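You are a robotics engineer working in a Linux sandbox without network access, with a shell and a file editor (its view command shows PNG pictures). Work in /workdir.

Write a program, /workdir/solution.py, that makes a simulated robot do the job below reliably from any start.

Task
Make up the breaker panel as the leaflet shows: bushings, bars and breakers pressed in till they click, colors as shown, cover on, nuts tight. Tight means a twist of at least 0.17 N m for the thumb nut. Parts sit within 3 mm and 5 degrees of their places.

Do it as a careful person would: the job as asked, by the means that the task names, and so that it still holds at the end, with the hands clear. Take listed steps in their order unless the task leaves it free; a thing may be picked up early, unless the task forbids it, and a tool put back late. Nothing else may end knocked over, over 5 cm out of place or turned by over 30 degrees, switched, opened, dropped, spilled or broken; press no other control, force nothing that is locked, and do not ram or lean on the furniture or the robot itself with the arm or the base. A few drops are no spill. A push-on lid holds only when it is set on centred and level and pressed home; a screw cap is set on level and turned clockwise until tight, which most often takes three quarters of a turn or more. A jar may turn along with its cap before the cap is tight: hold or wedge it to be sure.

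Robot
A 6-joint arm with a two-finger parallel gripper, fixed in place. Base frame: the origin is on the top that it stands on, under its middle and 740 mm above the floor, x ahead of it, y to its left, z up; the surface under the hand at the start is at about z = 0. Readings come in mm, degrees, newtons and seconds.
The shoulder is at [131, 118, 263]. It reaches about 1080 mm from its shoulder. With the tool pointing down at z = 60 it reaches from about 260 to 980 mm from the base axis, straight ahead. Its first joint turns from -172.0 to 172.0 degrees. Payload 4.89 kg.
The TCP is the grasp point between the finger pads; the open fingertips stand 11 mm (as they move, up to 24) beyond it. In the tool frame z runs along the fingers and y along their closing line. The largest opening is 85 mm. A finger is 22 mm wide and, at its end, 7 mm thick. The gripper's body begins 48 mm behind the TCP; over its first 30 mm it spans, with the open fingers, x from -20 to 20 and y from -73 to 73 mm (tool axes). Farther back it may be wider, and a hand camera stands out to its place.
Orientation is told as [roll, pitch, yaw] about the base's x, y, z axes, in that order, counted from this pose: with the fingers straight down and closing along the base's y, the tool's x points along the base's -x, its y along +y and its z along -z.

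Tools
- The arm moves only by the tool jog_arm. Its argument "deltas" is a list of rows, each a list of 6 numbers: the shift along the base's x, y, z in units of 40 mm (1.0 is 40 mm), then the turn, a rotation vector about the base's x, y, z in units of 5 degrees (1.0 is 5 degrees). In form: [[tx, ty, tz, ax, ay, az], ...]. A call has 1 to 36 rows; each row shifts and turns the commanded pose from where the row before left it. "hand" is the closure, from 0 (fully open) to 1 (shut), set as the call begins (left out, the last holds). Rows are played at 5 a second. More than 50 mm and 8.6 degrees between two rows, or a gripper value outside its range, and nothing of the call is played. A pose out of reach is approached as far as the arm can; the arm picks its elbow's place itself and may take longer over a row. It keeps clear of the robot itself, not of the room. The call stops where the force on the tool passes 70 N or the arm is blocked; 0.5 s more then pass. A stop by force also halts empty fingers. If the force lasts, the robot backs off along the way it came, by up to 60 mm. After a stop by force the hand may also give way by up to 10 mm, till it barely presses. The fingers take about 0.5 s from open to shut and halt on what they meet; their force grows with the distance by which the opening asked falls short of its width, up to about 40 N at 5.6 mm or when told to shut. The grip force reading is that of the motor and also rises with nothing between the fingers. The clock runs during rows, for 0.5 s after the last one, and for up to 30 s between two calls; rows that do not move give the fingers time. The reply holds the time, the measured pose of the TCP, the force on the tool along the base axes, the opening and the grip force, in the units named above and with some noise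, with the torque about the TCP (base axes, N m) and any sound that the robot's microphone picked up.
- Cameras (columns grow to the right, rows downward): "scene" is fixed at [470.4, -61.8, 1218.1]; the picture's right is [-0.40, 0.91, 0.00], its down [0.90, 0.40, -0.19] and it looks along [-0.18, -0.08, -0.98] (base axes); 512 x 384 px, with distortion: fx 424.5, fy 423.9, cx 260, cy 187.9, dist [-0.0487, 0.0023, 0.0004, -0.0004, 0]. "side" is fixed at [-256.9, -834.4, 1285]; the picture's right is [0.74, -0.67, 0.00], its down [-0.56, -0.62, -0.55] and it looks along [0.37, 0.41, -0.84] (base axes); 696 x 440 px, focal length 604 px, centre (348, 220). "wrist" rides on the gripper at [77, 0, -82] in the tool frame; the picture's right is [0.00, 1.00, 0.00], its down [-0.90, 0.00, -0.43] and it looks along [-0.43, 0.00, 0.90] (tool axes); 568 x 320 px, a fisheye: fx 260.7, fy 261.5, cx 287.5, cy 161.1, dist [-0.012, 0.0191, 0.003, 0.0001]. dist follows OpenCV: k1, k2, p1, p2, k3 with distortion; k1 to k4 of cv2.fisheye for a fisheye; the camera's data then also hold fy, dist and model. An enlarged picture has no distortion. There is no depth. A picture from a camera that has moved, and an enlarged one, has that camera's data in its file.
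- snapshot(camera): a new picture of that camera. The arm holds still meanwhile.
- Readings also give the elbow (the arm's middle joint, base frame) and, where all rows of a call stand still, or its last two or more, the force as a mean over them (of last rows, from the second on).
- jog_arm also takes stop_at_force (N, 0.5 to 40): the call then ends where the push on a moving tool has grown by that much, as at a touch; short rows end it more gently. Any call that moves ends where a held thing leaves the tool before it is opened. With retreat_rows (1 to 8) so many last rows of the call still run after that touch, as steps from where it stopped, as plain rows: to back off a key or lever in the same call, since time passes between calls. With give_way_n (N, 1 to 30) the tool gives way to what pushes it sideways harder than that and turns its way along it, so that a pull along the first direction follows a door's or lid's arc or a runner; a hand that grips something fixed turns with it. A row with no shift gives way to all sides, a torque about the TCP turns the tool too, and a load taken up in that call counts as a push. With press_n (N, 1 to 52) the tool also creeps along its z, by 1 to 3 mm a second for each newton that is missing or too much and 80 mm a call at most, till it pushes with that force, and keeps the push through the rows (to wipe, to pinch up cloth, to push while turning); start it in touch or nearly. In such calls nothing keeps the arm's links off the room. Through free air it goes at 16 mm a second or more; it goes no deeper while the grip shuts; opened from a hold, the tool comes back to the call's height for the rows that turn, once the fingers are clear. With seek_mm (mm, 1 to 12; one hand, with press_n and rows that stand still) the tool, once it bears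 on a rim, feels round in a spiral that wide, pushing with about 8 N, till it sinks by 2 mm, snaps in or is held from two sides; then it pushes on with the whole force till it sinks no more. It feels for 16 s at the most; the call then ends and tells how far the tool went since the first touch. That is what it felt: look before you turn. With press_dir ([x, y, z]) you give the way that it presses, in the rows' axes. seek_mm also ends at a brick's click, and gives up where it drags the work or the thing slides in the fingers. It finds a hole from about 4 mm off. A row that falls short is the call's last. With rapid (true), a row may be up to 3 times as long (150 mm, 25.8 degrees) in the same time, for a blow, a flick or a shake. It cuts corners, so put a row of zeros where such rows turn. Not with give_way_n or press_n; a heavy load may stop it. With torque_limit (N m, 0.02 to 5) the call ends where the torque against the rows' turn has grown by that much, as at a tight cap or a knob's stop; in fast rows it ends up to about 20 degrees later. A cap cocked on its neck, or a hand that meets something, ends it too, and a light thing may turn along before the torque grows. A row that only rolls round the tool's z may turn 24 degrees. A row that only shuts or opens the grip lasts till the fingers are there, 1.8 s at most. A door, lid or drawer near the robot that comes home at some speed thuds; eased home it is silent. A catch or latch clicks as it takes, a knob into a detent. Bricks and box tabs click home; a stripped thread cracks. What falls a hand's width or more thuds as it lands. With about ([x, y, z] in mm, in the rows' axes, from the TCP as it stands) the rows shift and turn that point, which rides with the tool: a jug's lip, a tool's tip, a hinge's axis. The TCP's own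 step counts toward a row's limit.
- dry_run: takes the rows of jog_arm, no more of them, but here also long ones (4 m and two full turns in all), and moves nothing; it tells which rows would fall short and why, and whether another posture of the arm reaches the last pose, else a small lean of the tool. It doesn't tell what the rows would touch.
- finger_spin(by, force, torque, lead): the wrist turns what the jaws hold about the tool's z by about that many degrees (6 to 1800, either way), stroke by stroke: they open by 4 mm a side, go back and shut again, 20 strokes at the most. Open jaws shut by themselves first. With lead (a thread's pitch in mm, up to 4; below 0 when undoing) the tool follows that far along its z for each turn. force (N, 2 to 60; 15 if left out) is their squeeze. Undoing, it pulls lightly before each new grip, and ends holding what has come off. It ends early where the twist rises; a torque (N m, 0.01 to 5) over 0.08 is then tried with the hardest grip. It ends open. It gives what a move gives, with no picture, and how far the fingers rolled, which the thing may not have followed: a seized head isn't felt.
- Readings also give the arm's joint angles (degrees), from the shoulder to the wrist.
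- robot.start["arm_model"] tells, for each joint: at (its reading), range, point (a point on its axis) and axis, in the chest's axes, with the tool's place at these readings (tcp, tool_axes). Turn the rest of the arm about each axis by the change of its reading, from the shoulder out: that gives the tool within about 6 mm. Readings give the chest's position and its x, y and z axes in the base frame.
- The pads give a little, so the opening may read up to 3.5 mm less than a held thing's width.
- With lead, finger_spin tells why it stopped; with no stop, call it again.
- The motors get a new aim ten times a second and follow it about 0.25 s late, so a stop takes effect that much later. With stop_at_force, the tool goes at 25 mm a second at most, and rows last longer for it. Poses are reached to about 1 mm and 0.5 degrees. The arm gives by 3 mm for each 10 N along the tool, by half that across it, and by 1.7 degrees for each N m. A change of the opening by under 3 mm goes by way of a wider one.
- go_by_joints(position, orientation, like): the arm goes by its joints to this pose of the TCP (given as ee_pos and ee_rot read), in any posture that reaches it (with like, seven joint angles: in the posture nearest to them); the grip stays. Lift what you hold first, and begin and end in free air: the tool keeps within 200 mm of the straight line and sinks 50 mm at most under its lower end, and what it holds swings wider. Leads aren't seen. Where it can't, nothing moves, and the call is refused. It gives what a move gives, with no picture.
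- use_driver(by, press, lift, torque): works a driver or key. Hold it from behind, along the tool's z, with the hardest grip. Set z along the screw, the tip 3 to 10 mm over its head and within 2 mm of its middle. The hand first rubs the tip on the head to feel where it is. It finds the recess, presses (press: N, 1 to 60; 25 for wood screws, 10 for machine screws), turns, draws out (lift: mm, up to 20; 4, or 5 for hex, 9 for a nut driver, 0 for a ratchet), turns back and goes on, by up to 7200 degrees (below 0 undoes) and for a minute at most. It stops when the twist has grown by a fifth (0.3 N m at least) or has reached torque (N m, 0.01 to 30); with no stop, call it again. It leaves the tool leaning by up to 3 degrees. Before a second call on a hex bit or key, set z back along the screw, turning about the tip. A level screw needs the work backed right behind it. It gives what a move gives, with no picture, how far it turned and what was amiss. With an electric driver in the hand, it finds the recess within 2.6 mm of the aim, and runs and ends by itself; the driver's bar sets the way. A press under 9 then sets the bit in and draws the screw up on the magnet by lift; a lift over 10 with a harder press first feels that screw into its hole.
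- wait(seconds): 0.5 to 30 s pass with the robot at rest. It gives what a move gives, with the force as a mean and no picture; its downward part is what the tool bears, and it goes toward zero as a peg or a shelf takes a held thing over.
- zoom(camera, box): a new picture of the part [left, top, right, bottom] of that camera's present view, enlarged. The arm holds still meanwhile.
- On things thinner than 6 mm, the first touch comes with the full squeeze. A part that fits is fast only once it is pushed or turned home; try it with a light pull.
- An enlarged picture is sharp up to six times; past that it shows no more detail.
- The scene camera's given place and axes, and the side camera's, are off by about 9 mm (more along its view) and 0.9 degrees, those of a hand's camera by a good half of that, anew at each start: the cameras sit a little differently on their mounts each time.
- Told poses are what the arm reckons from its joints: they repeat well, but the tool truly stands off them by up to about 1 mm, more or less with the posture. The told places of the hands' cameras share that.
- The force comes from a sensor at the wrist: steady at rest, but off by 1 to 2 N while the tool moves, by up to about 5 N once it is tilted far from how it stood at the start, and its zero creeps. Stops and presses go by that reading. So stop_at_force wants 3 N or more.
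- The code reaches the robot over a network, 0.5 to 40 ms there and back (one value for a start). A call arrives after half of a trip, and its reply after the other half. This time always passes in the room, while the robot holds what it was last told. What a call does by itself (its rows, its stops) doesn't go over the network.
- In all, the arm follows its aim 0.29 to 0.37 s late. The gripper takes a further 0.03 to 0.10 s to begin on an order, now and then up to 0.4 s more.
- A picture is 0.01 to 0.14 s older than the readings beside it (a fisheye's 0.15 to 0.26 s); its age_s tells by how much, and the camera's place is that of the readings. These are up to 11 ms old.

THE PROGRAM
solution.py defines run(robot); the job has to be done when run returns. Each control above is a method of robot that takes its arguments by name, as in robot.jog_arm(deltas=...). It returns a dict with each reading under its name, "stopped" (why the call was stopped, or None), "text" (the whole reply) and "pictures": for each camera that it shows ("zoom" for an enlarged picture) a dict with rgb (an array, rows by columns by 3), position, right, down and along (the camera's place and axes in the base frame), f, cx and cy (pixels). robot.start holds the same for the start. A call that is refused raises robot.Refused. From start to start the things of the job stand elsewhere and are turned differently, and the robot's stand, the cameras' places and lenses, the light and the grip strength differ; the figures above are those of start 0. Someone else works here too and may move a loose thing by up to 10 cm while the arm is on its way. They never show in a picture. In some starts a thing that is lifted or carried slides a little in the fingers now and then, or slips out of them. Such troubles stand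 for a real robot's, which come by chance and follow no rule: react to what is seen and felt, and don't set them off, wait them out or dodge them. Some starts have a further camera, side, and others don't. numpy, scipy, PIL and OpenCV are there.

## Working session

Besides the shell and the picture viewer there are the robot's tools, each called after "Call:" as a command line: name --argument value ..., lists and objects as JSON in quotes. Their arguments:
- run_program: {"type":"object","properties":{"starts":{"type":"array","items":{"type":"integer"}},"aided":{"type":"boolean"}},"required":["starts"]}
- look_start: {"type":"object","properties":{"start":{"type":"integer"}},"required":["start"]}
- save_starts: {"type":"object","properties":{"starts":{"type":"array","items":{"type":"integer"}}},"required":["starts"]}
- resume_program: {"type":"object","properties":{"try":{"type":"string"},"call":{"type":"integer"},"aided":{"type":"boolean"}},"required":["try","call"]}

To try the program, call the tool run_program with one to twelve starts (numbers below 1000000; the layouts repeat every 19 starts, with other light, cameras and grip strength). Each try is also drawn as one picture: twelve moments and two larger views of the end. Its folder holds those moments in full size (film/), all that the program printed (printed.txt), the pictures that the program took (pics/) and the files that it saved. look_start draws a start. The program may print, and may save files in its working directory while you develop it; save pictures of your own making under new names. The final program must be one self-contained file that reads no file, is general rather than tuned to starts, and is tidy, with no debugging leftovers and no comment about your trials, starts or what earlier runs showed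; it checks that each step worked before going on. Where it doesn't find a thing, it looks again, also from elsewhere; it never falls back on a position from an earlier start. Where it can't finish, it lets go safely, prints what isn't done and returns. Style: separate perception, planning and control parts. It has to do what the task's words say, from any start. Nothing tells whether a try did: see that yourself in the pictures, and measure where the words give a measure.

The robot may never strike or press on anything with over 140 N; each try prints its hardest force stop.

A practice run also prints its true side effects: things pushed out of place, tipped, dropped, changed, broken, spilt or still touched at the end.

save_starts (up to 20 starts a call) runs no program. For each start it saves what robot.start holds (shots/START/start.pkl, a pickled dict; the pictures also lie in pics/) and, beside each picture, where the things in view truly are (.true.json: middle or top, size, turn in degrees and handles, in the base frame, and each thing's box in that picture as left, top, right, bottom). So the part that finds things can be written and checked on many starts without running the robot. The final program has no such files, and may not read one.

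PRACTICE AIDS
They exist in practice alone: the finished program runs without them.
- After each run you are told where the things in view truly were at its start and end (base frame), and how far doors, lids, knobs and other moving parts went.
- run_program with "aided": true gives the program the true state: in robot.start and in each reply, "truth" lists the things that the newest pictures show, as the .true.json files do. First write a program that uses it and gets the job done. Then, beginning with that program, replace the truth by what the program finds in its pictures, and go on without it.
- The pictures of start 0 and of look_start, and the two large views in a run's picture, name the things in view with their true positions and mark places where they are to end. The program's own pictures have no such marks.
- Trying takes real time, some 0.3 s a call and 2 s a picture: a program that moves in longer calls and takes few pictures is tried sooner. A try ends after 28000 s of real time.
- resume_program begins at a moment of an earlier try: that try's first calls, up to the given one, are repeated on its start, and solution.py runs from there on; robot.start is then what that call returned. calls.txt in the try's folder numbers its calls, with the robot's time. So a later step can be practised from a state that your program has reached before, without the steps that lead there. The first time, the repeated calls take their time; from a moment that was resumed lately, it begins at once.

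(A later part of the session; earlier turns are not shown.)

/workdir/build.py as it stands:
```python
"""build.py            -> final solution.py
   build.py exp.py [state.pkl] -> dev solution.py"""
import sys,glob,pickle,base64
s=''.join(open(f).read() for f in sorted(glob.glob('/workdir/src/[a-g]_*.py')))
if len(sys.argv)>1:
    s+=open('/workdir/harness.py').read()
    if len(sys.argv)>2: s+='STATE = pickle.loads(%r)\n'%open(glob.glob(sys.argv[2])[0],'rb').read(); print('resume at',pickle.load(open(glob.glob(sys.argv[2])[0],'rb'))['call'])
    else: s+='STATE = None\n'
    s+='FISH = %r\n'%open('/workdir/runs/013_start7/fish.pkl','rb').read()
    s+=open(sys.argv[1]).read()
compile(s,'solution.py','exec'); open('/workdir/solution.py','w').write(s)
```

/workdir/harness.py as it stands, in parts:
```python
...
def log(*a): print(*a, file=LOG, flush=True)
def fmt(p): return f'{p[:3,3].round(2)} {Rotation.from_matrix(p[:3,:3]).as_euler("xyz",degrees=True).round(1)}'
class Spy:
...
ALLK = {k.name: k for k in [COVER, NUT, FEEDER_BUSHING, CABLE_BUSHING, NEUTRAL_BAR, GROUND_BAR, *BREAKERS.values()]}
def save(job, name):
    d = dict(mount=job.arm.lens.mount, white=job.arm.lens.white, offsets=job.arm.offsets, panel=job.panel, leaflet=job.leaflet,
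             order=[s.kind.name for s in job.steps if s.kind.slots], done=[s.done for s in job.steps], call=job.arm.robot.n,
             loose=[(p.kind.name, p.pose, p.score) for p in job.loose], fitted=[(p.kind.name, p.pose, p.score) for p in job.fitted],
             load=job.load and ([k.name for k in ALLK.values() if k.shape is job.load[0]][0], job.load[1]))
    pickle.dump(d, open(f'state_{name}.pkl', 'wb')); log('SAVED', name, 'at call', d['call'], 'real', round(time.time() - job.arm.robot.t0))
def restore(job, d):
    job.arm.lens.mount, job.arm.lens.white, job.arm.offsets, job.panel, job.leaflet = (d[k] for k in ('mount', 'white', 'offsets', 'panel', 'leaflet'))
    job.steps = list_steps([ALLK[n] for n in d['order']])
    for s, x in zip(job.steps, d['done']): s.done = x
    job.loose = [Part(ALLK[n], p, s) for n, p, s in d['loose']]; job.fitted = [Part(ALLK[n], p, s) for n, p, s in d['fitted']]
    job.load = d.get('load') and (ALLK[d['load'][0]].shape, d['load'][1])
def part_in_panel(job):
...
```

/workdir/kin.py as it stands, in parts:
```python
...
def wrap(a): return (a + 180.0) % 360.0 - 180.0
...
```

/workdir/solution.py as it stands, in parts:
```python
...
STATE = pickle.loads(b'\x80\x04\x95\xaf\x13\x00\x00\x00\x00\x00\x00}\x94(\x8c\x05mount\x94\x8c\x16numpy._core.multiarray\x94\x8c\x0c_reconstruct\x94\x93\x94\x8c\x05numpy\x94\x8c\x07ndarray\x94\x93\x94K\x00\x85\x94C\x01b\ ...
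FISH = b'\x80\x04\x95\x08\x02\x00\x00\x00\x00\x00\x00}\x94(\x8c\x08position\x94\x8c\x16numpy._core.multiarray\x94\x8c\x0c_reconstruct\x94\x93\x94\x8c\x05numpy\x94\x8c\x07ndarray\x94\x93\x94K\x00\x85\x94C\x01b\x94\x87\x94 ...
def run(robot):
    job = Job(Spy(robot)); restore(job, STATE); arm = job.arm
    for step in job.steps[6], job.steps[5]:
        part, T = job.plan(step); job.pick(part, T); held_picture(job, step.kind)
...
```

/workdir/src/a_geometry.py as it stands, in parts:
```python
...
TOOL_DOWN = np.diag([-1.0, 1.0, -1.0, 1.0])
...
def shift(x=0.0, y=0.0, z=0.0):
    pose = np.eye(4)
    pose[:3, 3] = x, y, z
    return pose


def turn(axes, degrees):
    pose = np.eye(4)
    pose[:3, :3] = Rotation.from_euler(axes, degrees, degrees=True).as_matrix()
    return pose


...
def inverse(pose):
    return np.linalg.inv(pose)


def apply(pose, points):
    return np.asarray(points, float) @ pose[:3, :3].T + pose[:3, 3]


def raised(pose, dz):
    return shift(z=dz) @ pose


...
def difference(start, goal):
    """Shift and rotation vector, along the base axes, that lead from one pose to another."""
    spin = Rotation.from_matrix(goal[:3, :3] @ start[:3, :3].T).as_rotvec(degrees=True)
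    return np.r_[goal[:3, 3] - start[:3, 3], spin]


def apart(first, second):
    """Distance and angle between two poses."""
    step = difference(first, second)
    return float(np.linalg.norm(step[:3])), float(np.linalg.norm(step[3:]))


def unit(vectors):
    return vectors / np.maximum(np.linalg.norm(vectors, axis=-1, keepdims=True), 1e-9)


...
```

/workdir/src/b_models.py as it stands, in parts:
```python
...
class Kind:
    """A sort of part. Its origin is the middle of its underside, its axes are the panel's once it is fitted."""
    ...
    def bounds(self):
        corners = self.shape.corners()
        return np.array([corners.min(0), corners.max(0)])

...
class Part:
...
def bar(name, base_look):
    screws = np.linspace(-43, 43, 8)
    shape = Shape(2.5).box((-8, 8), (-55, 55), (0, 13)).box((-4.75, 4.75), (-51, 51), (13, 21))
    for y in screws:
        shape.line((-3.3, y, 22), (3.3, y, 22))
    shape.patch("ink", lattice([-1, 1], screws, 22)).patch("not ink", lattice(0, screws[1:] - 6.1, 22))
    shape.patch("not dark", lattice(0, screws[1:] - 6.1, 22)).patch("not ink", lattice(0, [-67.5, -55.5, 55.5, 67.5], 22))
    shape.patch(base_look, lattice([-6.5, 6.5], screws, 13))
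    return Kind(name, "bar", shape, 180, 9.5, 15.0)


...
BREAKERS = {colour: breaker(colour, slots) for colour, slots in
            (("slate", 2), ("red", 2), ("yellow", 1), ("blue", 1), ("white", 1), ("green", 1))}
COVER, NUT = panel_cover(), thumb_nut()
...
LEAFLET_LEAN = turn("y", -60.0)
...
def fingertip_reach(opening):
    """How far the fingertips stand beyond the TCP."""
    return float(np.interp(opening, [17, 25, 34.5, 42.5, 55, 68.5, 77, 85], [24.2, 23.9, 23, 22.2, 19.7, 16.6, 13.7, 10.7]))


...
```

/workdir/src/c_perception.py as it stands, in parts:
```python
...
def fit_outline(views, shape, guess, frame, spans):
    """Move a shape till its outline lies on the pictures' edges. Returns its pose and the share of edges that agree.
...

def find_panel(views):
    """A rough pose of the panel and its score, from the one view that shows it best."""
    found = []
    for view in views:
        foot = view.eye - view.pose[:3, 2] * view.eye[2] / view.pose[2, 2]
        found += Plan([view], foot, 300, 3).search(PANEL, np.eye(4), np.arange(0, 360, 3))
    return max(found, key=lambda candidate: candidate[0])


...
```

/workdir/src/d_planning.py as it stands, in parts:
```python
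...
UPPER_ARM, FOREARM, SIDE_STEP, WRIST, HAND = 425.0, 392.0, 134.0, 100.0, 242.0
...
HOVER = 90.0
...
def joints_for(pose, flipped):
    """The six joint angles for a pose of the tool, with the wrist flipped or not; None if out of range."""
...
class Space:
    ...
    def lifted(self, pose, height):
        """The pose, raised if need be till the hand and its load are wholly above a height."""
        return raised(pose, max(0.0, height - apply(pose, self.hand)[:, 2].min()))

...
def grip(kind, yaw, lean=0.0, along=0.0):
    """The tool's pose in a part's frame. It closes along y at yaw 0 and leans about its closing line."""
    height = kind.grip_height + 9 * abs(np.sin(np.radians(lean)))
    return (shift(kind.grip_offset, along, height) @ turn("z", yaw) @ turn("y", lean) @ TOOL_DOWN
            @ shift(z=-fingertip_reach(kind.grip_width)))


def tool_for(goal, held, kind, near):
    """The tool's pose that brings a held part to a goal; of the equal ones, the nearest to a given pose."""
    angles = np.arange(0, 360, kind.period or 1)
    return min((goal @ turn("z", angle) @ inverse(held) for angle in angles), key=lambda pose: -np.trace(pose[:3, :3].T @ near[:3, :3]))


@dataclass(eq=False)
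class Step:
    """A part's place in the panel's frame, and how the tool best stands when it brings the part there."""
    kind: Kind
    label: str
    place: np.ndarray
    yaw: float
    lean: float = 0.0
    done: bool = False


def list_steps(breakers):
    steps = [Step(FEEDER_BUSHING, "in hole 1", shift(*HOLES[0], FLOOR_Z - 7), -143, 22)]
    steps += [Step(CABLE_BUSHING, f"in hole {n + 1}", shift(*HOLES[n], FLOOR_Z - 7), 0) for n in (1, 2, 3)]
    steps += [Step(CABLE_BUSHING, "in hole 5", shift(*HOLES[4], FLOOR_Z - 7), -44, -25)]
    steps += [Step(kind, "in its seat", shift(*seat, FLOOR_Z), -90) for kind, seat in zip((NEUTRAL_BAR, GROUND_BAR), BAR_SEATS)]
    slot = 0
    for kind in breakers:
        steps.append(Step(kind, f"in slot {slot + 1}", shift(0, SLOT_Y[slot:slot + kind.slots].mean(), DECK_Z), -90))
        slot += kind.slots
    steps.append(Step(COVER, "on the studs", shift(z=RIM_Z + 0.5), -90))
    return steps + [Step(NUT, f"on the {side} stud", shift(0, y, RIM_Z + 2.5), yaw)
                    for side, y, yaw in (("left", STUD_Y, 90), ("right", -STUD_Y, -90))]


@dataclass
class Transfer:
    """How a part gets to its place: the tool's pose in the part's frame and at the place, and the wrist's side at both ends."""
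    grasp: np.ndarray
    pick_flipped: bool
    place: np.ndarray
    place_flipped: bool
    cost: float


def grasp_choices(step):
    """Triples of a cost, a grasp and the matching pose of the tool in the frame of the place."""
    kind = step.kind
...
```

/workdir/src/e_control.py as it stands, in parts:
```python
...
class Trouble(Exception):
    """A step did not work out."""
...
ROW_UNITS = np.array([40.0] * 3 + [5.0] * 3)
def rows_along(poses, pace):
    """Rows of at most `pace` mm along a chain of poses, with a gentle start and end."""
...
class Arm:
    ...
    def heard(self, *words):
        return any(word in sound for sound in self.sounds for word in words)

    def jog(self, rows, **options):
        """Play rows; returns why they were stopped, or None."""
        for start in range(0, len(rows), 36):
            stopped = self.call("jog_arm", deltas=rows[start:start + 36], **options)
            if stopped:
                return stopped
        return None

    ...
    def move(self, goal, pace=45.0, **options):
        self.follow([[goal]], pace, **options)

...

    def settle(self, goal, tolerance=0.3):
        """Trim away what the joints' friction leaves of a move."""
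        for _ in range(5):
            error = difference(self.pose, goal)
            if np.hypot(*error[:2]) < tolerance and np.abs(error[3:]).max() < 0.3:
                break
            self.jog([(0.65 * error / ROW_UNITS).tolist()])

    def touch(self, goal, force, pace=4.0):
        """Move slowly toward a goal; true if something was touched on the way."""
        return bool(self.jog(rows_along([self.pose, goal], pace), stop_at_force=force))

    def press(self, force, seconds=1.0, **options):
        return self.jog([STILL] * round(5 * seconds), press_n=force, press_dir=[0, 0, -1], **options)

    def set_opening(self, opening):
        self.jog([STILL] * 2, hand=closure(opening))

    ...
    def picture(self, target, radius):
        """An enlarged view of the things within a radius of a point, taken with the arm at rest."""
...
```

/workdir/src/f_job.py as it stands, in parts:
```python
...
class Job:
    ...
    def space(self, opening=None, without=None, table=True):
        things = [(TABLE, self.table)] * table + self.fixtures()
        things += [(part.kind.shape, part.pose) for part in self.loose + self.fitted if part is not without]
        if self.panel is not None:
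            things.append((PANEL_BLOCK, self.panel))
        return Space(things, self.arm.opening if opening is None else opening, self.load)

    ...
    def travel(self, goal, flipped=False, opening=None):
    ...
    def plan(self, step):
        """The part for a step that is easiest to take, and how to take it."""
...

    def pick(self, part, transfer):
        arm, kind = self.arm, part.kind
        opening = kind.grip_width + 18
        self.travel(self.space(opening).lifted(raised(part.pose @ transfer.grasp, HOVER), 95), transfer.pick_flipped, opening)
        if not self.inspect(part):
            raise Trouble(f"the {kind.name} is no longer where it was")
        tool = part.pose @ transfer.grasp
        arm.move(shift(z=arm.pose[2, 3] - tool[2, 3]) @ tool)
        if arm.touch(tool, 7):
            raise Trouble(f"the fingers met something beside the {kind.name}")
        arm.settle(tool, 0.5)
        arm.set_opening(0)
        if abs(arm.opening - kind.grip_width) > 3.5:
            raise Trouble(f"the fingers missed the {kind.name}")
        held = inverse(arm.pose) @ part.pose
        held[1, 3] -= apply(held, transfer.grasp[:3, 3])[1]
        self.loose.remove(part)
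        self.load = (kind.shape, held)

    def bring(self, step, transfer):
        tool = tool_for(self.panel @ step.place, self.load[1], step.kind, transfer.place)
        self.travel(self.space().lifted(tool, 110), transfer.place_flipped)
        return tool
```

View /workdir/v/a.png

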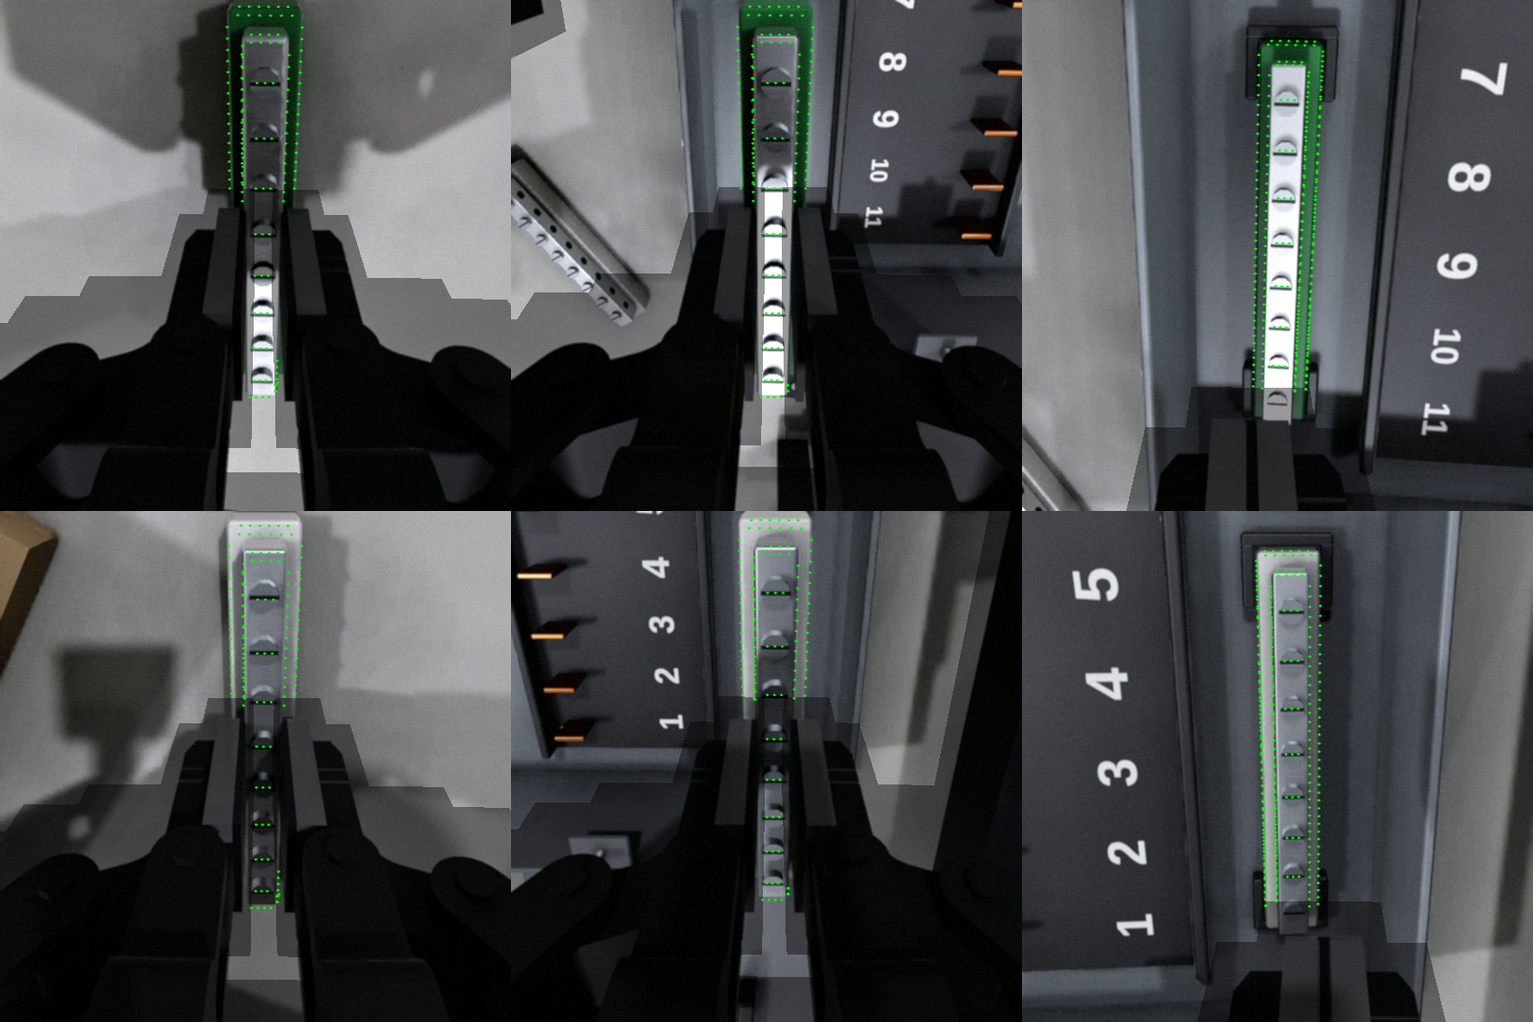

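```bash
cd /workdir && python - <<'E'
s=open('src/c_perception.py').read()
s=s.replace('''def find_panel(views):''','''def find_in_hand(view, kind, tool, held):
    """How a part sits in the fingers now, given how it sat before; None if the view doesn't show it."""
    pads = tool @ shift(z=fingertip_reach(kind.grip_width) - 4)
    swing = 10 if kind.radius < 50 else 6
    for spans in ((3, 0.9, 3, 0.9, swing / 2, 0.9 * bool(kind.period)), (9, 0.9, 9, 0.9, 2.5 * swing, 0.9 * bool(kind.period))):
        pose, agreement = fit_outline([view], kind.shape, tool @ held, pads, spans)
        if agreement > 0.65:
            step, ray = difference(tool @ held, pose), unit(pose[:3, 3] - view.eye)
            slid = np.linalg.norm(np.cross(step[:3], ray)) > 1.0 or abs(step[:3] @ ray) > 3 or np.linalg.norm(step[3:]) > 2
            return inverse(tool) @ pose if slid else held
    return None


def find_panel(views):''')
open('src/c_perception.py','w').write(s)

s=open('src/e_control.py').read()
s=s.replace('''        for _ in range(5):
            error = difference(self.pose, goal)
            if np.hypot(*error[:2]) < tolerance and np.abs(error[3:]).max() < 0.3:
                break
            self.jog([(0.65 * error / ROW_UNITS).tolist()])
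''','''        for _ in range(4):
            error = difference(self.pose, goal)
            if np.hypot(*error[:2]) < tolerance and abs(error[2]) < 1 and np.abs(error[3:]).max() < 0.5:
                break
            self.jog([(0.6 * error / ROW_UNITS).tolist()])
''').replace("def settle(self, goal, tolerance=0.3)","def settle(self, goal, tolerance=0.4)")
s=s.replace('''    def set_opening(self''','''    def ease(self):
        """Take the push off what the hand presses on."""
        if self.reading["force"][2] > 3:
            self.jog(rows_along([self.pose, raised(self.pose, 0.3 * self.reading["force"][2])], 10))

    def set_opening(self''')
open('src/e_control.py','w').write(s)

s=open('src/f_job.py').read()
a=s.index('    def pick(self')
s=s[:a]+'''    def pick(self, part, transfer):
        arm, kind = self.arm, part.kind
        opening = kind.grip_width + 18
        self.travel(self.space(opening).lifted(raised(part.pose @ transfer.grasp, HOVER), 95), transfer.pick_flipped, opening)
        if not self.inspect(part):
            raise Trouble(f"the {kind.name} is no longer where it was")
        tool = part.pose @ transfer.grasp
        self.lower(tool)
        arm.set_opening(0)
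        if kind.family == "bar" and arm.opening > 6:
            arm.set_opening(kind.grip_width + 3.5)
            arm.touch(raised(tool, -6), 4, pace=1.5)
            arm.set_opening(0)
        if abs(arm.opening - kind.grip_width) > 3.5:
            raise Trouble(f"the fingers missed the {kind.name}")
        held = inverse(arm.pose) @ part.pose
        held[1, 3] -= apply(held, transfer.grasp[:3, 3])[1]
        self.loose.remove(part)
        self.load = (kind.shape, held)

    def lower(self, tool):
        """Come straight down to a pose, minding what is in the way."""
        arm = self.arm
        arm.move(raised(tool, arm.pose[2, 3] - tool[2, 3]))
        if arm.touch(tool, 7):
            raise Trouble("the hand met something on its way down")
        arm.settle(tool)

    def bring(self, step, transfer):
        """Carry the held part over its place; returns the tool's pose that puts it there."""
        arm, kind, goal = self.arm, step.kind, self.panel @ step.place
        self.travel(self.space().lifted(tool_for(goal, self.load[1], kind, transfer.place), 110), transfer.place_flipped)
        view = arm.picture(apply(arm.pose @ self.load[1], kind.bounds.mean(0)), min(kind.radius, 60) + 18)
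        held = find_in_hand(view, kind, arm.pose, self.load[1])
        if held is None:
            raise Trouble(f"the {kind.name} sits askew in the fingers")
        self.load = (kind.shape, held)
        return tool_for(goal, held, kind, transfer.place)

    def let_go(self, width):
        arm = self.arm
        arm.ease()
        arm.set_opening(width + 7)
        self.load = None
        if arm.touch(self.space().lifted(arm.pose, 105), 12):
            raise Trouble("the hand caught on something on its way up")

    # ---- fitting ----

    def click_in(self, tool):
        """Press what is under the hand down to where the tool's pose says, and make sure that it clicks."""
        arm = self.arm
        arm.sounds.clear()
        arm.touch(raised(tool, -5), 12, pace=2.5)
        for seek in (2.5, 4.0):
            if not arm.heard("snap"):
                arm.press(18, **({"seek_mm": seek} if arm.pose[2, 3] - tool[2, 3] > 2.5 else {}))
        if not arm.heard("snap"):
            raise Trouble("it didn't click")

    def fit_bushing(self, step, tool):
        self.lower(raised(tool, 11))
        self.click_in(tool)
        self.let_go(step.kind.grip_width)

    def fit_bar(self, step, tool):
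        """The wall keeps the holding hand from going all the way down: it leans, lets the bar drop in and then presses on it."""
        arm, goal = self.arm, self.panel @ step.place
        tool = goal @ turn("y", 5) @ inverse(goal) @ tool
        self.lower(raised(tool, 11))
        arm.sounds.clear()
        if arm.touch(raised(tool, 4), 4, pace=1.5) and arm.pose[2, 3] - tool[2, 3] > 6.5:
            arm.press(6, seek_mm=2.5)
        arm.set_opening(step.kind.grip_width + 4.5)
        self.load = None
        tool[:3, 3] = apply(goal, [0, 0, 22]) - fingertip_reach(0) * tool[:3, 2]
        arm.move(raised(tool, 14), 10)
        arm.set_opening(0)
        if not arm.heard("snap"):
            self.click_in(tool)
        self.let_go(0)

    def fit_breaker(self, step, tool):
        """It comes down a little aside, to clear its neighbour."""
        self.lower(raised(shift(*self.panel[:3, 1] * -2) @ tool, 24))
        self.arm.move(raised(tool, 22), 3)
        self.arm.settle(raised(tool, 22))
        self.click_in(tool)
        self.let_go(step.kind.grip_width + 3)

    def attempt(self, step):
        part, transfer = self.plan(step)
        self.pick(part, transfer)
        tool = self.bring(step, transfer)
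        getattr(self, "fit_" + step.kind.family)(step, tool)
        self.fitted.append(Part(step.kind, self.panel @ step.place))
        step.done = True
'''
open('src/f_job.py','w').write(s)
s=open('src/b_models.py').read()
s=s.replace('return Kind(name, "bar", shape, 180, 9.5, 15.0)','return Kind(name, "bar", shape, 180, 9.5, 15.5)')
open('src/b_models.py','w').write(s)
s=open('harness.py').read()
s+='''
_fih = find_in_hand
def find_in_hand(view, kind, tool, held):
    r = _fih(view, kind, tool, held); log('   IN HAND', kind.name, None if r is None else difference(held, r)); return r
_insp = Job.inspect
def inspect(self, part):
    p = part.pose; r = _insp(self, part); log('   INSPECT', part.kind.name, r, round(part.score, 2), fmt(part.pose), difference(p, part.pose)[[0, 1, 5]]); return r
Job.inspect = inspect
'''
open('harness.py','w').write(s)
E
cat > e4.py <<'E'
def run(robot):
    job = Job(Spy(robot)); restore(job, STATE); arm = job.arm
    for i, step in enumerate(job.steps[:-3]):
        if step.done: continue
        log('STEP', i, step.kind.name); job.attempt(step); save(job, f's{i}')
E
python build.py e4.py 'runs/013_start7/state_ready.pkl'
```

```text
resume at 46
```

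Call:
resume_program --try "013_start7" --call 46

```text
start 7: the program crashed; ended at 250 s after 75 calls; force stops 0; side effects: none; picture: runs/016_start7/film.png
truly, at the start (base frame, mm): panel cover middle [289.0, 208.0, 12.0], turned -93.0 degrees; feeder bushing middle [499.0, 255.0, 11.0], turned -101.0 degrees; cable bushing middle [439.0, 225.0, 11.0], turned -116.0 degrees; cable bushing middle [497.0, 86.0, 11.0], turned -74.0 degrees; cable bushing middle [468.0, 137.0, 11.0], turned -79.0 degrees; cable bushing middle [441.0, 71.0, 11.0], turned -113.0 degrees; neutral bar middle [117.0, -351.0, 11.0], turned -58.0 degrees; ground bar middle [106.0, -592.0, 11.0], turned -78.0 degrees; main breaker middle [412.0, -433.0, 37.0], turned -70.0 degrees; red breaker middle [387.0, -660.0, 37.0], turned -95.0 degrees; yellow breaker middle [269.0, -412.0, 37.0], turned -104.0 degrees; blue breaker middle [262.0, -664.0, 37.0], turned -91.0 degrees; white breaker middle [269.0, -536.0, 37.0], turned -90.0 degrees; yellow breaker middle [294.0, -595.0, 37.0], turned -99.0 degrees; green breaker middle [303.0, -475.0, 37.0], turned -75.0 degrees; blue breaker middle [411.0, -508.0, 37.0], turned -89.0 degrees
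truly, at the end (base frame, mm): panel cover middle [289.0, 208.0, 12.0], turned -93.0 degrees; feeder bushing middle [368.0, -75.0, 24.0], turned -125.0 degrees; cable bushing middle [368.0, -198.0, 24.0], turned -175.0 degrees; cable bushing middle [456.0, -85.0, 14.0], turned -29.0 degrees; cable bushing middle [368.0, -256.0, 24.0], turned -139.0 degrees; cable bushing middle [368.0, -140.0, 24.0], turned -161.0 degrees; neutral bar middle [117.0, -351.0, 11.0], turned -58.0 degrees; ground bar middle [106.0, -592.0, 11.0], turned -78.0 degrees; main breaker middle [412.0, -433.0, 37.0], turned -70.0 degrees; red breaker middle [387.0, -660.0, 37.0], turned -95.0 degrees; yellow breaker middle [269.0, -412.0, 37.0], turned -104.0 degrees; blue breaker middle [262.0, -664.0, 37.0], turned -91.0 degrees; white breaker middle [269.0, -536.0, 37.0], turned -90.0 degrees; yellow breaker middle [294.0, -595.0, 37.0], turned -99.0 degrees; green breaker middle [303.0, -475.0, 37.0], turned -75.0 degrees; blue breaker middle [411.0, -508.0, 37.0], turned -89.0 degrees
Traceback (most recent call last):
  File "solution.py", line 1388, in run
    log('STEP', i, step.kind.name); job.attempt(step); save(job, f's{i}')
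                                    ~~~~~~~~~~~^^^^^^
  File "solution.py", line 1312, in attempt
    tool = self.bring(step, transfer)
  File "solution.py", line 1250, in bring
    self.travel(self.space().lifted(tool_for(goal, self.load[1], kind, transfer.place), 110), transfer.place_flipped)
    ~~~~~~~~~~~^^^^^^^^^^^^^^^^^^^^^^^^^^^^^^^^^^^^^^^^^^^^^^^^^^^^^^^^^^^^^^^^^^^^^^^^^^^^^^^^^^^^^^^^^^^^^^^^^^^^^^
  File "solution.py", line 1140, in travel
    arm.follow(legs, 32.0 if self.load else 45.0, **({} if opening is None else {"hand": closure(opening)}))
    ~~~~~~~~~~^^^^^^^^^^^^^^^^^^^^^^^^^^^^^^^^^^^^^^^^^^^^^^^^^^^^^^^^^^^^^^^^^^^^^^^^^^^^^^^^^^^^^^^^^^^^^^
  File "solution.py", line 1037, in follow
    raise Trouble(f"the arm fell short by {distance:.0f} mm ({stopped or 'out of reach'})")
<run_path>.Trouble: the arm fell short by 247 mm (stopped in row 15: the held thing left the tool; the commanded pose is now the measured one)
```

```bash
cd /workdir && grep -E "STEP|IN HAND|INSPECT|heard|stopped|SAVED" runs/016_start7/log.txt | cut -c1-260; tail -8 runs/016_start7/log.txt | cut -c1-330
```

```text
STEP 0 feeder bushing
   INSPECT feeder bushing True 0.99 [500.34 254.49   1.51] [0. 0. 0.] [-0.92  0.02  0.  ]
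   IN HAND feeder bushing [0. 0. 0. 0. 0. 0.]
61 jog touch<click_in<fit_bushing<attempt {deltas: 8, stop_at_force: 12} t103 [361.1, -80.4, 52.8] [0.1, 21.9, -143.2] F [-0.7, 0.3, 0.3] M [-0.1, -0.23, -0.01] w 29.2 heard: snap | stopped in row 8: the force on the tool changed by as much as was asked; the c
SAVED s0 at call 63 real 47
STEP 1 cable bushing
   INSPECT cable bushing True 0.87 [442.14  70.95   1.51] [0. 0. 0.] [-0.19 -1.21  0.  ]
   IN HAND cable bushing [0. 0. 0. 0. 0. 0.]
75 jog touch<click_in<fit_bushing<attempt {deltas: 8, stop_at_force: 12} t140 [367.4, -140.2, 52.5] [0.0, -0.1, 0.2] F [-0.3, -0.6, 0.0] M [0.04, -0.02, 0.05] w 23.6 heard: snap | stopped in row 8: the force on the tool changed by as much as was asked; the com
SAVED s1 at call 77 real 90
STEP 2 cable bushing
   INSPECT cable bushing True 0.85 [440.33 224.6    1.51] [0. 0. 0.] [-0.72 -1.09  0.  ]
   IN HAND cable bushing [0. 0. 0. 0. 0. 0.]
92 jog touch<click_in<fit_bushing<attempt {deltas: 8, stop_at_force: 12} t177 [367.3, -197.8, 51.6] [-0.5, 0.0, 0.0] F [0.1, 0.3, 1.2] M [-0.07, -0.02, 0.0] w 24.0 heard: snap | stopped in row 8: the force on the tool changed by as much as was asked; the comma
SAVED s2 at call 94 real 128
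STEP 3 cable bushing
   INSPECT cable bushing True 0.81 [469.24 137.2    1.51] [0. 0. 0.] [-0.35 -0.91  0.  ]
   IN HAND cable bushing [0. 0. 0. 0. 0. 0.]
108 jog touch<click_in<fit_bushing<attempt {deltas: 8, stop_at_force: 12} t222 [367.9, -255.8, 52.1] [-0.5, 0.2, 0.3] F [0.5, 0.6, 0.1] M [-0.18, 0.05, -0.01] w 23.6 heard: snap | stopped in row 8: the force on the tool changed by as much as was asked; the com
SAVED s3 at call 110 real 171
STEP 4 cable bushing
   INSPECT cable bushing True 0.77 [496.71  86.2    1.51] [0. 0. 0.] [-1.01 -0.24  0.  ]
121 jog travel<bring<attempt {deltas: 24} t250 [481.7, -91.5, 163.9] [-0.2, -24.6, -18.1] F [-0.6, 0.4, -0.9] M [-0.08, -0.22, 0.01] w 0.0 stopped in row 15: the held thing left the tool; the commanded pose is now the measured one
114 jog move<lower<pick {deltas: 2} t235 [485.9, 86.0, 130.7] [0.1, -24.9, 0.3] F [-0.3, 0.4, -1.1] M [-0.12, -0.19, -0.04] w 42.0 
115 jog touch<lower<pick<attempt {deltas: 24, stop_at_force: 7} t240 [486.0, 86.2, 40.7] [0.1, -24.9, -0.2] F [-0.7, 0.3, -0.8] M [-0.08, -0.21, -0.03] w 42.0 
116 jog settle<lower<pick<attempt {deltas: 1} t241 [486.1, 86.0, 39.7] [0.1, -24.9, -0.2] F [-0.2, -0.2, -1.5] M [-0.02, -0.18, 0.01] w 42.0 
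117 jog settle<lower<pick<attempt {deltas: 1} t242 [486.0, 86.0, 39.8] [0.1, -25.3, 0.2] F [-0.7, 0.7, -2.0] M [-0.14, -0.29, -0.06] w 42.0 
118 jog settle<lower<pick<attempt {deltas: 1} t243 [485.1, 86.4, 39.8] [0.1, -25.2, 0.2] F [-0.6, 0.0, -0.4] M [-0.05, -0.19, -0.01] w 42.0 
119 jog settle<lower<pick<attempt {deltas: 1} t244 [484.9, 86.3, 40.6] [-0.4, -24.8, 0.0] F [-1.3, 1.6, -0.7] M [-0.27, -0.3, -0.12] w 42.4 
120 jog set_opening<pick<attempt {deltas: 2, hand: 1.0} t246 [484.9, 86.3, 40.5] [-0.3, -24.9, 0.0] F [-1.1, 0.96, -1.11] M [-0.09, -0.28, -0.05] w 23.2 
121 jog travel<bring<attempt {deltas: 24} t250 [481.7, -91.5, 163.9] [-0.2, -24.6, -18.1] F [-0.6, 0.4, -0.9] M [-0.08, -0.22, 0.01] w 0.0 stopped in row 15: the held thing left the tool; the commanded pose is now the measured one
```

View /workdir/runs/016_start7/film.png

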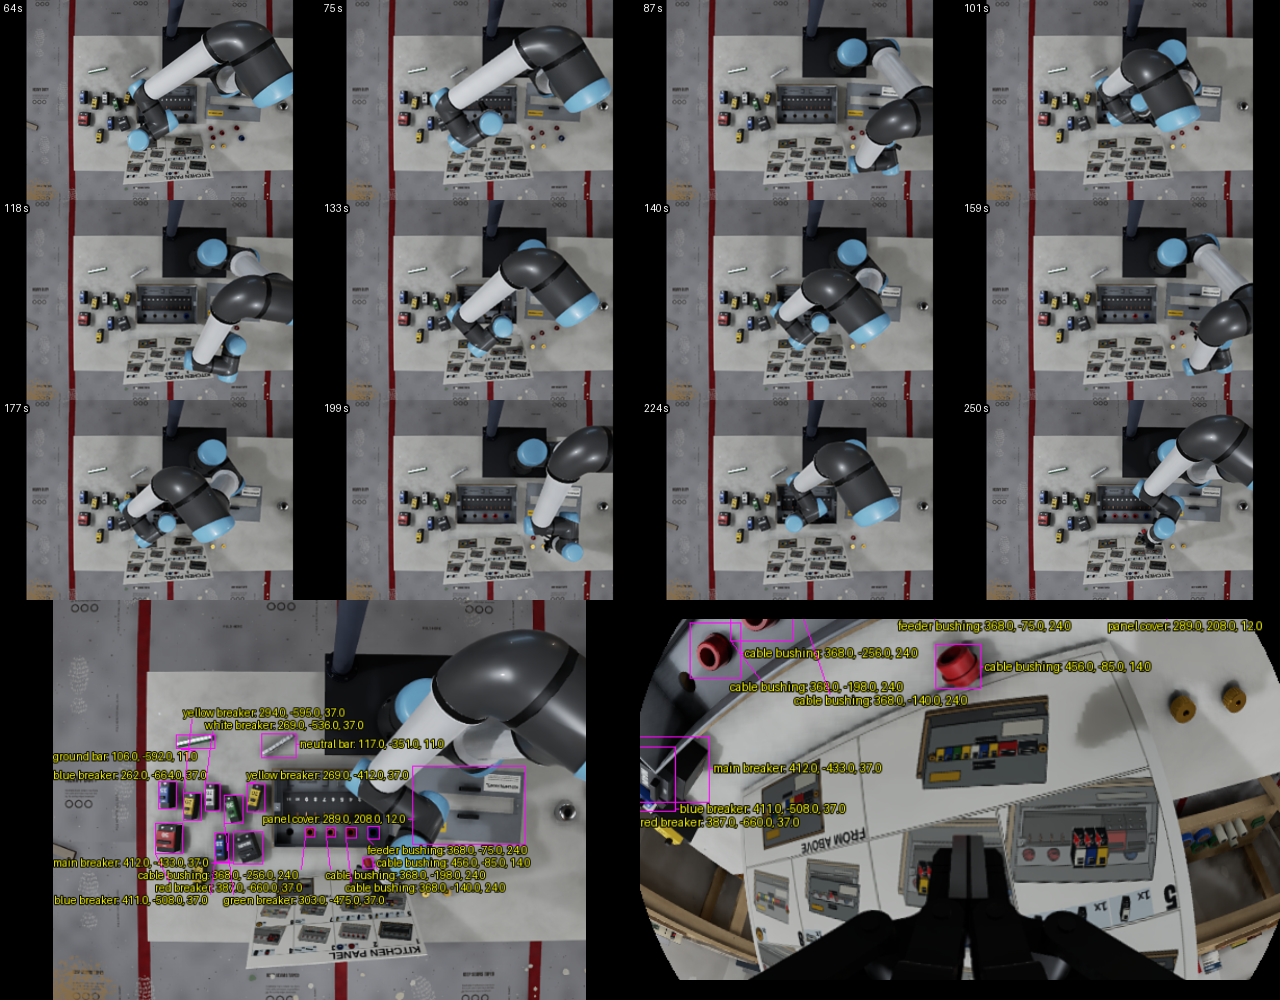

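```bash
cd /workdir && cat > e4.py <<'E'
def run(robot):
    job = Job(Spy(robot)); restore(job, STATE); arm = job.arm
    for i, step in enumerate(job.steps[:-3]):
        if step.done: continue
        log('STEP', i, step.kind.name)
        try: job.attempt(step)
        except Trouble as t:
            log('TROUBLE', t); print(i, t)
            if arm.opening > 5 and job.load: raise
            job.load = None
        save(job, f's{i}')
E
python build.py e4.py 'runs/016_start7/state_s3.pkl'
```

```text
resume at 110
```

Call:
resume_program --try "016_start7" --call 110

```text
start 7: the program crashed; ended at 399 s after 79 calls; force stops 0; side effects: panel breaker2 is still touched; picture: runs/017_start7/film.png
truly, at the start (base frame, mm): panel cover middle [289.0, 208.0, 12.0], turned -93.0 degrees; feeder bushing middle [499.0, 255.0, 11.0], turned -101.0 degrees; cable bushing middle [439.0, 225.0, 11.0], turned -116.0 degrees; cable bushing middle [497.0, 86.0, 11.0], turned -74.0 degrees; cable bushing middle [468.0, 137.0, 11.0], turned -79.0 degrees; cable bushing middle [441.0, 71.0, 11.0], turned -113.0 degrees; neutral bar middle [117.0, -351.0, 11.0], turned -58.0 degrees; ground bar middle [106.0, -592.0, 11.0], turned -78.0 degrees; main breaker middle [412.0, -433.0, 37.0], turned -70.0 degrees; red breaker middle [387.0, -660.0, 37.0], turned -95.0 degrees; yellow breaker middle [269.0, -412.0, 37.0], turned -104.0 degrees; blue breaker middle [262.0, -664.0, 37.0], turned -91.0 degrees; white breaker middle [269.0, -536.0, 37.0], turned -90.0 degrees; yellow breaker middle [294.0, -595.0, 37.0], turned -99.0 degrees; green breaker middle [303.0, -475.0, 37.0], turned -75.0 degrees; blue breaker middle [411.0, -508.0, 37.0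], turned -89.0 degrees
truly, at the end (base frame, mm): panel cover middle [289.0, 208.0, 12.0], turned -93.0 degrees; feeder bushing middle [368.0, -75.0, 24.0], turned -125.0 degrees; cable bushing middle [368.0, -198.0, 24.0], turned -175.0 degrees; cable bushing middle [368.0, -314.0, 24.0], turned -118.0 degrees; cable bushing middle [368.0, -256.0, 24.0], turned -136.0 degrees; cable bushing middle [368.0, -140.0, 24.0], turned -162.0 degrees; neutral bar middle [225.0, -118.0, 32.0], turned -90.0 degrees; ground bar middle [225.0, -262.0, 32.0], turned -90.0 degrees; main breaker middle [434.0, -424.0, 37.0], turned -54.0 degrees; red breaker middle [339.0, -192.0, 211.0], turned -59.0 degrees; yellow breaker middle [269.0, -412.0, 37.0], turned -104.0 degrees; blue breaker middle [262.0, -664.0, 37.0], turned -91.0 degrees; white breaker middle [269.0, -536.0, 37.0], turned -90.0 degrees; yellow breaker middle [294.0, -595.0, 37.0], turned -99.0 degrees; green breaker middle [303.0, -475.0, 37.0], turned -75.0 degrees; blue breaker middle [411.0, -508.0, 37.0], turned -89.0 degrees
7 the arm fell short by 183 mm (stopped in row 11: the held thing left the tool; the commanded pose is now the measured one)
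8 go_by_joints was refused: it found no way there; nothing moved
Traceback (most recent call last):
  File "solution.py", line 1010, in call
    self.reading = getattr(self.robot, control)(**arguments)
                   ~~~~~~~~~~~~~~~~~~~~~~~~~~~~^^^^^^^^^^^^^
  File "solution.py", line 1335, in f
    try: r = getattr(s.r, name)(**k)
             ~~~~~~~~~~~~~~~~~~^^^^^
Refused: it found no way there; nothing moved

During handling of the above exception, another exception occurred:

Traceback (most recent call last):
  File "solution.py", line 1389, in run
    try: job.attempt(step)
         ~~~~~~~~~~~^^^^^^
  File "solution.py", line 1312, in attempt
    tool = self.bring(step, transfer)
  File "solution.py", line 1250, in bring
    self.travel(self.space().lifted(tool_for(goal, self.load[1], kind, transfer.place), 110), transfer.place_flipped)
    ~~~~~~~~~~~^^^^^^^^^^^^^^^^^^^^^^^^^^^^^^^^^^^^^^^^^^^^^^^^^^^^^^^^^^^^^^^^^^^^^^^^^^^^^^^^^^^^^^^^^^^^^^^^^^^^^^
  File "solution.py", line 1136, in travel
    arm.flip(self.hub(flipped), joints_for(self.hub(flipped), flipped))
    ~~~~~~~~^^^^^^^^^^^^^^^^^^^^^^^^^^^^^^^^^^^^^^^^^^^^^^^^^^^^^^^^^^^
  File "solution.py", line 1069, in flip
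    self.call("go_by_joints", position=(goal[:3, 3] - self.offset).tolist(), like=np.insert(joints, 2, 0).tolist(),
    ~~~~~~~~~^^^^^^^^^^^^^^^^^^^^^^^^^^^^^^^^^^^^^^^^^^^^^^^^^^^^^^^^^^^^^^^^^^^^^^^^^^^^^^^^^^^^^^^^^^^^^^^^^^^^^^
  File "solution.py", line 1012, in call
    raise Trouble(f"{control} was refused: {refusal}")
<run_path>.Trouble: go_by_joints was refused: it found no way there; nothing moved
```

```bash
cd /workdir && grep -E "STEP|IN HAND|INSPECT|heard|stopped|TROUB|bring" runs/017_start7/log.txt | sed 's/the force on the tool changed by as much as was asked; the commanded pose is now the measured one/TOUCH/' | cut -c1-230
```

```text
STEP 4 cable bushing
   INSPECT cable bushing True 0.87 [496.78  86.01   1.51] [0. 0. 0.] [-0.94 -0.43  0.  ]
118 jog travel<bring<attempt {deltas: 24} t248 [361.2, -307.4, 149.1] [-0.2, -25.1, -43.9] F [-0.6, 0.7, -0.4] M [-0.11, -0.17, 0.02] w 23.2 
119 wai picture<bring<attempt {seconds: 0.5} t250 [361.1, -307.3, 149.1] [-0.2, -25.1, -43.9] F [-0.45, 0.93, -0.35] M [-0.16, -0.14, 0.0] w 23.2 
120 zoom picture<bring<attempt<_run_code [226, 137, 348, 259]
   IN HAND cable bushing [0. 0. 0. 0. 0. 0.]
123 jog touch<click_in<fit_bushing<attempt {deltas: 8, stop_at_force: 12} t258 [360.4, -306.1, 53.8] [-0.1, -25.1, -43.9] F [-1.3, -0.2, 0.0] M [-0.01, -0.19, 0.04] w 23.2 heard: snap | stopped in row 8: the force on the tool chan
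STEP 5 neutral bar
   INSPECT neutral bar True 0.8 [ 117.23 -350.16    1.51] [ 0.   0.  31.7] [-0.84  0.93 -0.1 ]
137 jog travel<bring<attempt {deltas: 19} t294 [225.0, -117.9, 144.3] [0.3, -0.2, 90.0] F [-0.1, -0.1, 0.3] M [-0.01, -0.06, 0.01] w 8.8 
138 wai picture<bring<attempt {seconds: 0.5} t295 [225.0, -117.9, 144.3] [0.3, -0.2, 90.0] F [-0.12, 0.2, 0.12] M [-0.09, -0.09, 0.0] w 8.8 
139 zoom picture<bring<attempt<_run_code [153, 53, 420, 320]
   IN HAND neutral bar [0. 0. 0. 0. 0. 0.]
142 jog touch<fit_bar<attempt {deltas: 6, stop_at_force: 4} t303 [228.0, -118.2, 61.5] [5.3, -0.2, 90.0] F [-0.4, 1.0, 0.3] M [-0.08, -0.1, 0.01] w 8.8 stopped in row 6: the force on the tool changed by as much as was asked; the c
146 jog touch<click_in<fit_bar<attempt {deltas: 9, stop_at_force: 12} t309 [227.3, -118.7, 67.1] [5.0, -0.1, 90.0] F [0.3, 0.1, 1.1] M [-0.11, 0.04, 0.0] w 0.0 heard: snap | stopped in row 9: the force on the tool changed by as mu
STEP 6 ground bar
   INSPECT ground bar True 0.64 [ 106.55 -591.58    1.51] [ 0.   0.  11.9] [ 0.24 -0.15  0.01]
160 jog travel<bring<attempt {deltas: 19} t344 [224.8, -262.3, 144.3] [-0.1, 0.2, -90.1] F [-0.9, 0.2, -0.9] M [-0.05, -0.16, -0.01] w 8.8 
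161 wai picture<bring<attempt {seconds: 0.5} t345 [224.8, -262.3, 144.1] [-0.1, 0.2, -90.1] F [-1.16, 0.39, -0.83] M [-0.04, -0.2, -0.01] w 8.8 
162 zoom picture<bring<attempt<_run_code [154, 52, 421, 320]
   IN HAND ground bar [-2.63 -0.18  1.82 -0.07 -0.83  0.12]
170 jog touch<click_in<fit_bar<attempt {deltas: 9, stop_at_force: 12} t361 [227.8, -262.4, 67.3] [-5.5, 1.1, -90.1] F [-0.5, 0.0, 0.7] M [-0.02, -0.06, 0.0] w 0.0 heard: snap | stopped in row 9: the force on the tool changed by as
STEP 7 main breaker
   INSPECT main breaker True 0.98 [ 412.71 -432.35    1.51] [ 0.   0.  20.1] [-0.19  1.08  0.51]
181 jog travel<travel<bring {deltas: 16} t382 [397.6, -358.9, 213.6] [0.2, -0.3, -66.4] F [-0.4, 0.1, -0.4] M [-0.09, -0.08, 0.01] w 0.0 stopped in row 11: the held thing left the tool; the commanded pose is now the measured one
TROUBLE the arm fell short by 183 mm (stopped in row 11: the held thing left the tool; the commanded pose is now the measured one)
STEP 8 red breaker
   INSPECT red breaker True 0.96 [ 388.28 -659.47    1.51] [ 0.   0.  -5.1] [0.59 0.3  0.17]
188 jog travel<travel<bring {deltas: 23} t399 [339.1, -190.6, 251.9] [-0.4, -0.1, -59.3] F [-0.2, -0.2, -2.7] M [0.02, -0.07, 0.01] w 44.8 
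TROUBLE go_by_joints was refused: it found no way there; nothing moved
```

```bash
cd /workdir && python - <<'E'
s=open('src/c_perception.py').read()
a=s.index('def find_in_hand'); b=s.index('def find_panel')
s=s[:a]+'''def find_in_hand(view, kind, tool, guess):
    """A held part's pose in the tool's frame; None if the view doesn't show it near the guess."""
    pads, twist = tool @ shift(z=fingertip_reach(kind.grip_width) - 4), 0.9 * bool(kind.period)
    swing = min(6.0, 200 / kind.radius)
    for spans in ((3, 0.9, 3, 0.9, swing, twist), (9, 0.9, 9, 0.9, 4 * swing, twist)):
        pose, agreement = fit_outline([view], kind.shape, tool @ guess, pads, spans)
        if agreement > 0.6:
            return inverse(tool) @ pose
    return None


'''+s[b:]
open('src/c_perception.py','w').write(s)

s=open('src/d_planning.py').read()
a=s.index('@dataclass\nclass Transfer')
s=s[:a]+'''@dataclass
class Transfer:
    """How a part gets to a goal: the tool's pose in the part's frame and at the goal, and the side that the wrist is on."""
    grasp: np.ndarray
    place: np.ndarray
    flipped: bool
    cost: float


def grasp_choices(step):
    """Triples of a cost, a grasp and the matching pose of the tool in the frame of the place."""
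    kind = step.kind
    if kind.period == 0:
        return [(0, grip(kind, yaw, step.lean), grip(kind, step.yaw, step.lean)) for yaw in range(0, 360, 15)]
    leans = {"bar": (0, 10, -10, 20, -20), "breaker": (0, 7, -7, 14, -14, 20, -20)}.get(kind.family, (0,))
    alongs = (0, 15, -15, 30, -30) if kind.family == "bar" else (0,)
    return [(0.5 * abs(lean) + 0.5 * abs(along) + 0.02 * abs(wrap(yaw + spin - step.yaw)),
             grip(kind, yaw, lean, along), turn("z", spin) @ grip(kind, yaw, lean, along))
            for yaw, lean, along, spin in itertools.product((90, -90), leans, alongs, range(0, 360, int(kind.period)))]


def plan_transfer(part, step, goal, space, place_space, flipped):
    """The cheapest way to take a part and bring it to a goal, or None. `flipped` is the wrist's side as it stands."""
    def gap(room, pose, side, depth):
        return min(room.gap(raised(pose, depth), side), room.gap(room.lifted(raised(pose, HOVER), 115), side))

    transfers = []
    for (cost, grasp, local), side in itertools.product(grasp_choices(step), (False, True)):
        start, end = joints_for(part.pose @ grasp, side), joints_for(goal @ local, side)
        if start is None or end is None or gap(place_space, goal @ local, side, 45) <= 0:
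            continue
        room = gap(space, part.pose @ grasp, side, 0)
        if room > 1.5:
            cost += 3 * (side != flipped) + 3 * max(0, 12 - room) + 0.01 * abs(end[5] - start[5])
            transfers.append(Transfer(grasp, goal @ local, side, cost))
    return min(transfers, key=lambda transfer: transfer.cost, default=None)
'''
open('src/d_planning.py','w').write(s)

s=open('src/f_job.py').read()
s=s.replace("transfer.pick_flipped","transfer.flipped").replace("transfer.place_flipped","transfer.flipped")
s=s.replace('''        self.load = (kind.shape, held)

    def lower''','''        self.load = (kind.shape, held)
        self.seen = self.look_in_hand(kind, held)

    def look_in_hand(self, kind, guess):
        arm = self.arm
        view = arm.picture(apply(arm.pose @ guess, [kind.grip_offset, 0, kind.bounds[1, 2] / 2]), min(kind.radius, 60) + 18)
        seen = find_in_hand(view, kind, arm.pose, guess)
        if seen is None:
            raise Trouble(f"the {kind.name} sits askew in the fingers")
        return seen

    def lower''')
a=s.index("        view = arm.picture(apply(arm.pose @ self.load[1], kind.bounds.mean(0))"); b=s.index("        return tool_for(goal, held")
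s=s[:a]+'''        held, seen = self.load[1], self.look_in_hand(kind, self.seen)
        distance, angle = apart(self.seen, seen)
        if distance > 1.0 or angle > 1.5:
            held, self.seen = seen @ inverse(self.seen) @ held, seen
        self.load = (kind.shape, held)
'''+s[b:]
open('src/f_job.py','w').write(s)
s=open('harness.py').read()
s=s.replace("job.load[1]))\n    pickle","job.load[1]), seen=getattr(job, 'seen', None))\n    pickle").replace("    job.load = d.get","    job.seen = d.get('seen'); job.load = d.get")
open('harness.py','w').write(s)
E
cat > t2.py <<'E'
from dev import *
import json
K=dict(ALLK); K['panel cover']=COVER
order=[BREAKERS[c] for c in 'slate red yellow blue white yellow green blue yellow'.split()]
class A: flipped=False; opening=85
for s in range(19):
    tr={}
    for f in glob.glob(f'shots/{s}/pics/*.true.json'):
        j=json.load(open(f)); 
        for x in (j if isinstance(j,list) else j.get('things',j.get('truth'))):
            c=x.get('centre') or x.get('middle')
            if x['name'] in K: tr[x['name'],tuple(c)]=x
    j=Job.__new__(Job); j.arm=A(); j.panel=P=shift(294,-190,0); j.leaflet=shift(470,-200,0)@LEAFLET_LEAN; j.load=None; j.fitted=[]; j.steps=list_steps(order)
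    j.loose=[Part(K[n],shift(*c[:2],0)@turn('z',x['yaw']+90)) for (n,c),x in tr.items()]
    out=[];t=time.time()
    for st in j.steps:
        if not any(p.kind is st.kind for p in j.loose): continue
        p,T=j.plan(st)
        if p is None: out.append(st.kind.name[:6]+' NONE'); continue
        g=T.grasp@TOOL_DOWN; e=Rotation.from_matrix(g[:3,:3]).as_euler('ZYX',degrees=True)
        if T.cost>4: out.append(f"{st.kind.name[:6]} {'NF'[T.flipped]} y{e[0]:.0f} l{e[1]:.0f} c{T.cost:.0f}")
        j.loose.remove(p); j.arm.flipped=T.flipped
    print(s,len(tr),' | '.join(out))
E
python t2.py; python build.py e4.py 'runs/017_start7/state_s6.pkl'
```

```text
0 16 neutra F y90 l0 c4 | main b F y-90 l-7 c7 | red br N y-90 l7 c7
1 16 neutra F y90 l0 c15 | red br N y-90 l7 c7
2 16 cable  NONE | neutra F y-90 l10 c19 | red br N y-90 l7 c7
3 16 neutra F y90 l0 c5 | red br N y-90 l7 c7
4 16 neutra F y90 l-10 c9 | red br N y-90 l7 c7 | blue b N y-90 l20 c10
5 16 neutra F y90 l0 c7 | red br N y-90 l7 c7
6 16 neutra F y90 l0 c7 | red br N y-90 l7 c7
7 16 neutra F y90 l0 c7 | main b N y-90 l14 c7
8 16 main b F y90 l14 c14 | red br N y-90 l7 c7
9 16 neutra F y90 l0 c7 | main b F y-90 l-7 c7 | red br N y-90 l7 c7
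10 16 neutra F y90 l0 c7 | main b F y-90 l-7 c7 | red br N y-90 l7 c7
11 16 cable  N y-105 l-25 c4 | neutra F y90 l0 c7 | main b F y-90 l-7 c7 | red br N y-90 l7 c7
12 16 neutra F y90 l0 c14 | main b F y-90 l-7 c7 | red br N y-90 l7 c7
13 16 cable  NONE | neutra N y-90 l20 c25 | ground N y-90 l0 c9 | main b N y-90 l14 c7
14 16 feeder F y150 l22 c4 | neutra F y90 l0 c7 | red br N y-90 l7 c7
15 16 main b F y-90 l-7 c7 | red br N y-90 l7 c7
16 16 neutra F y90 l0 c7 | main b F y-90 l-7 c7 | red br N y-90 l7 c7
17 16 cable  N y90 l0 c8 | neutra F y90 l0 c19 | red br N y-90 l7 c7
18 16 main b F y-90 l-7 c7 | red br N y-90 l7 c7 | blue b N y90 l-7 c7
resume at 172
```

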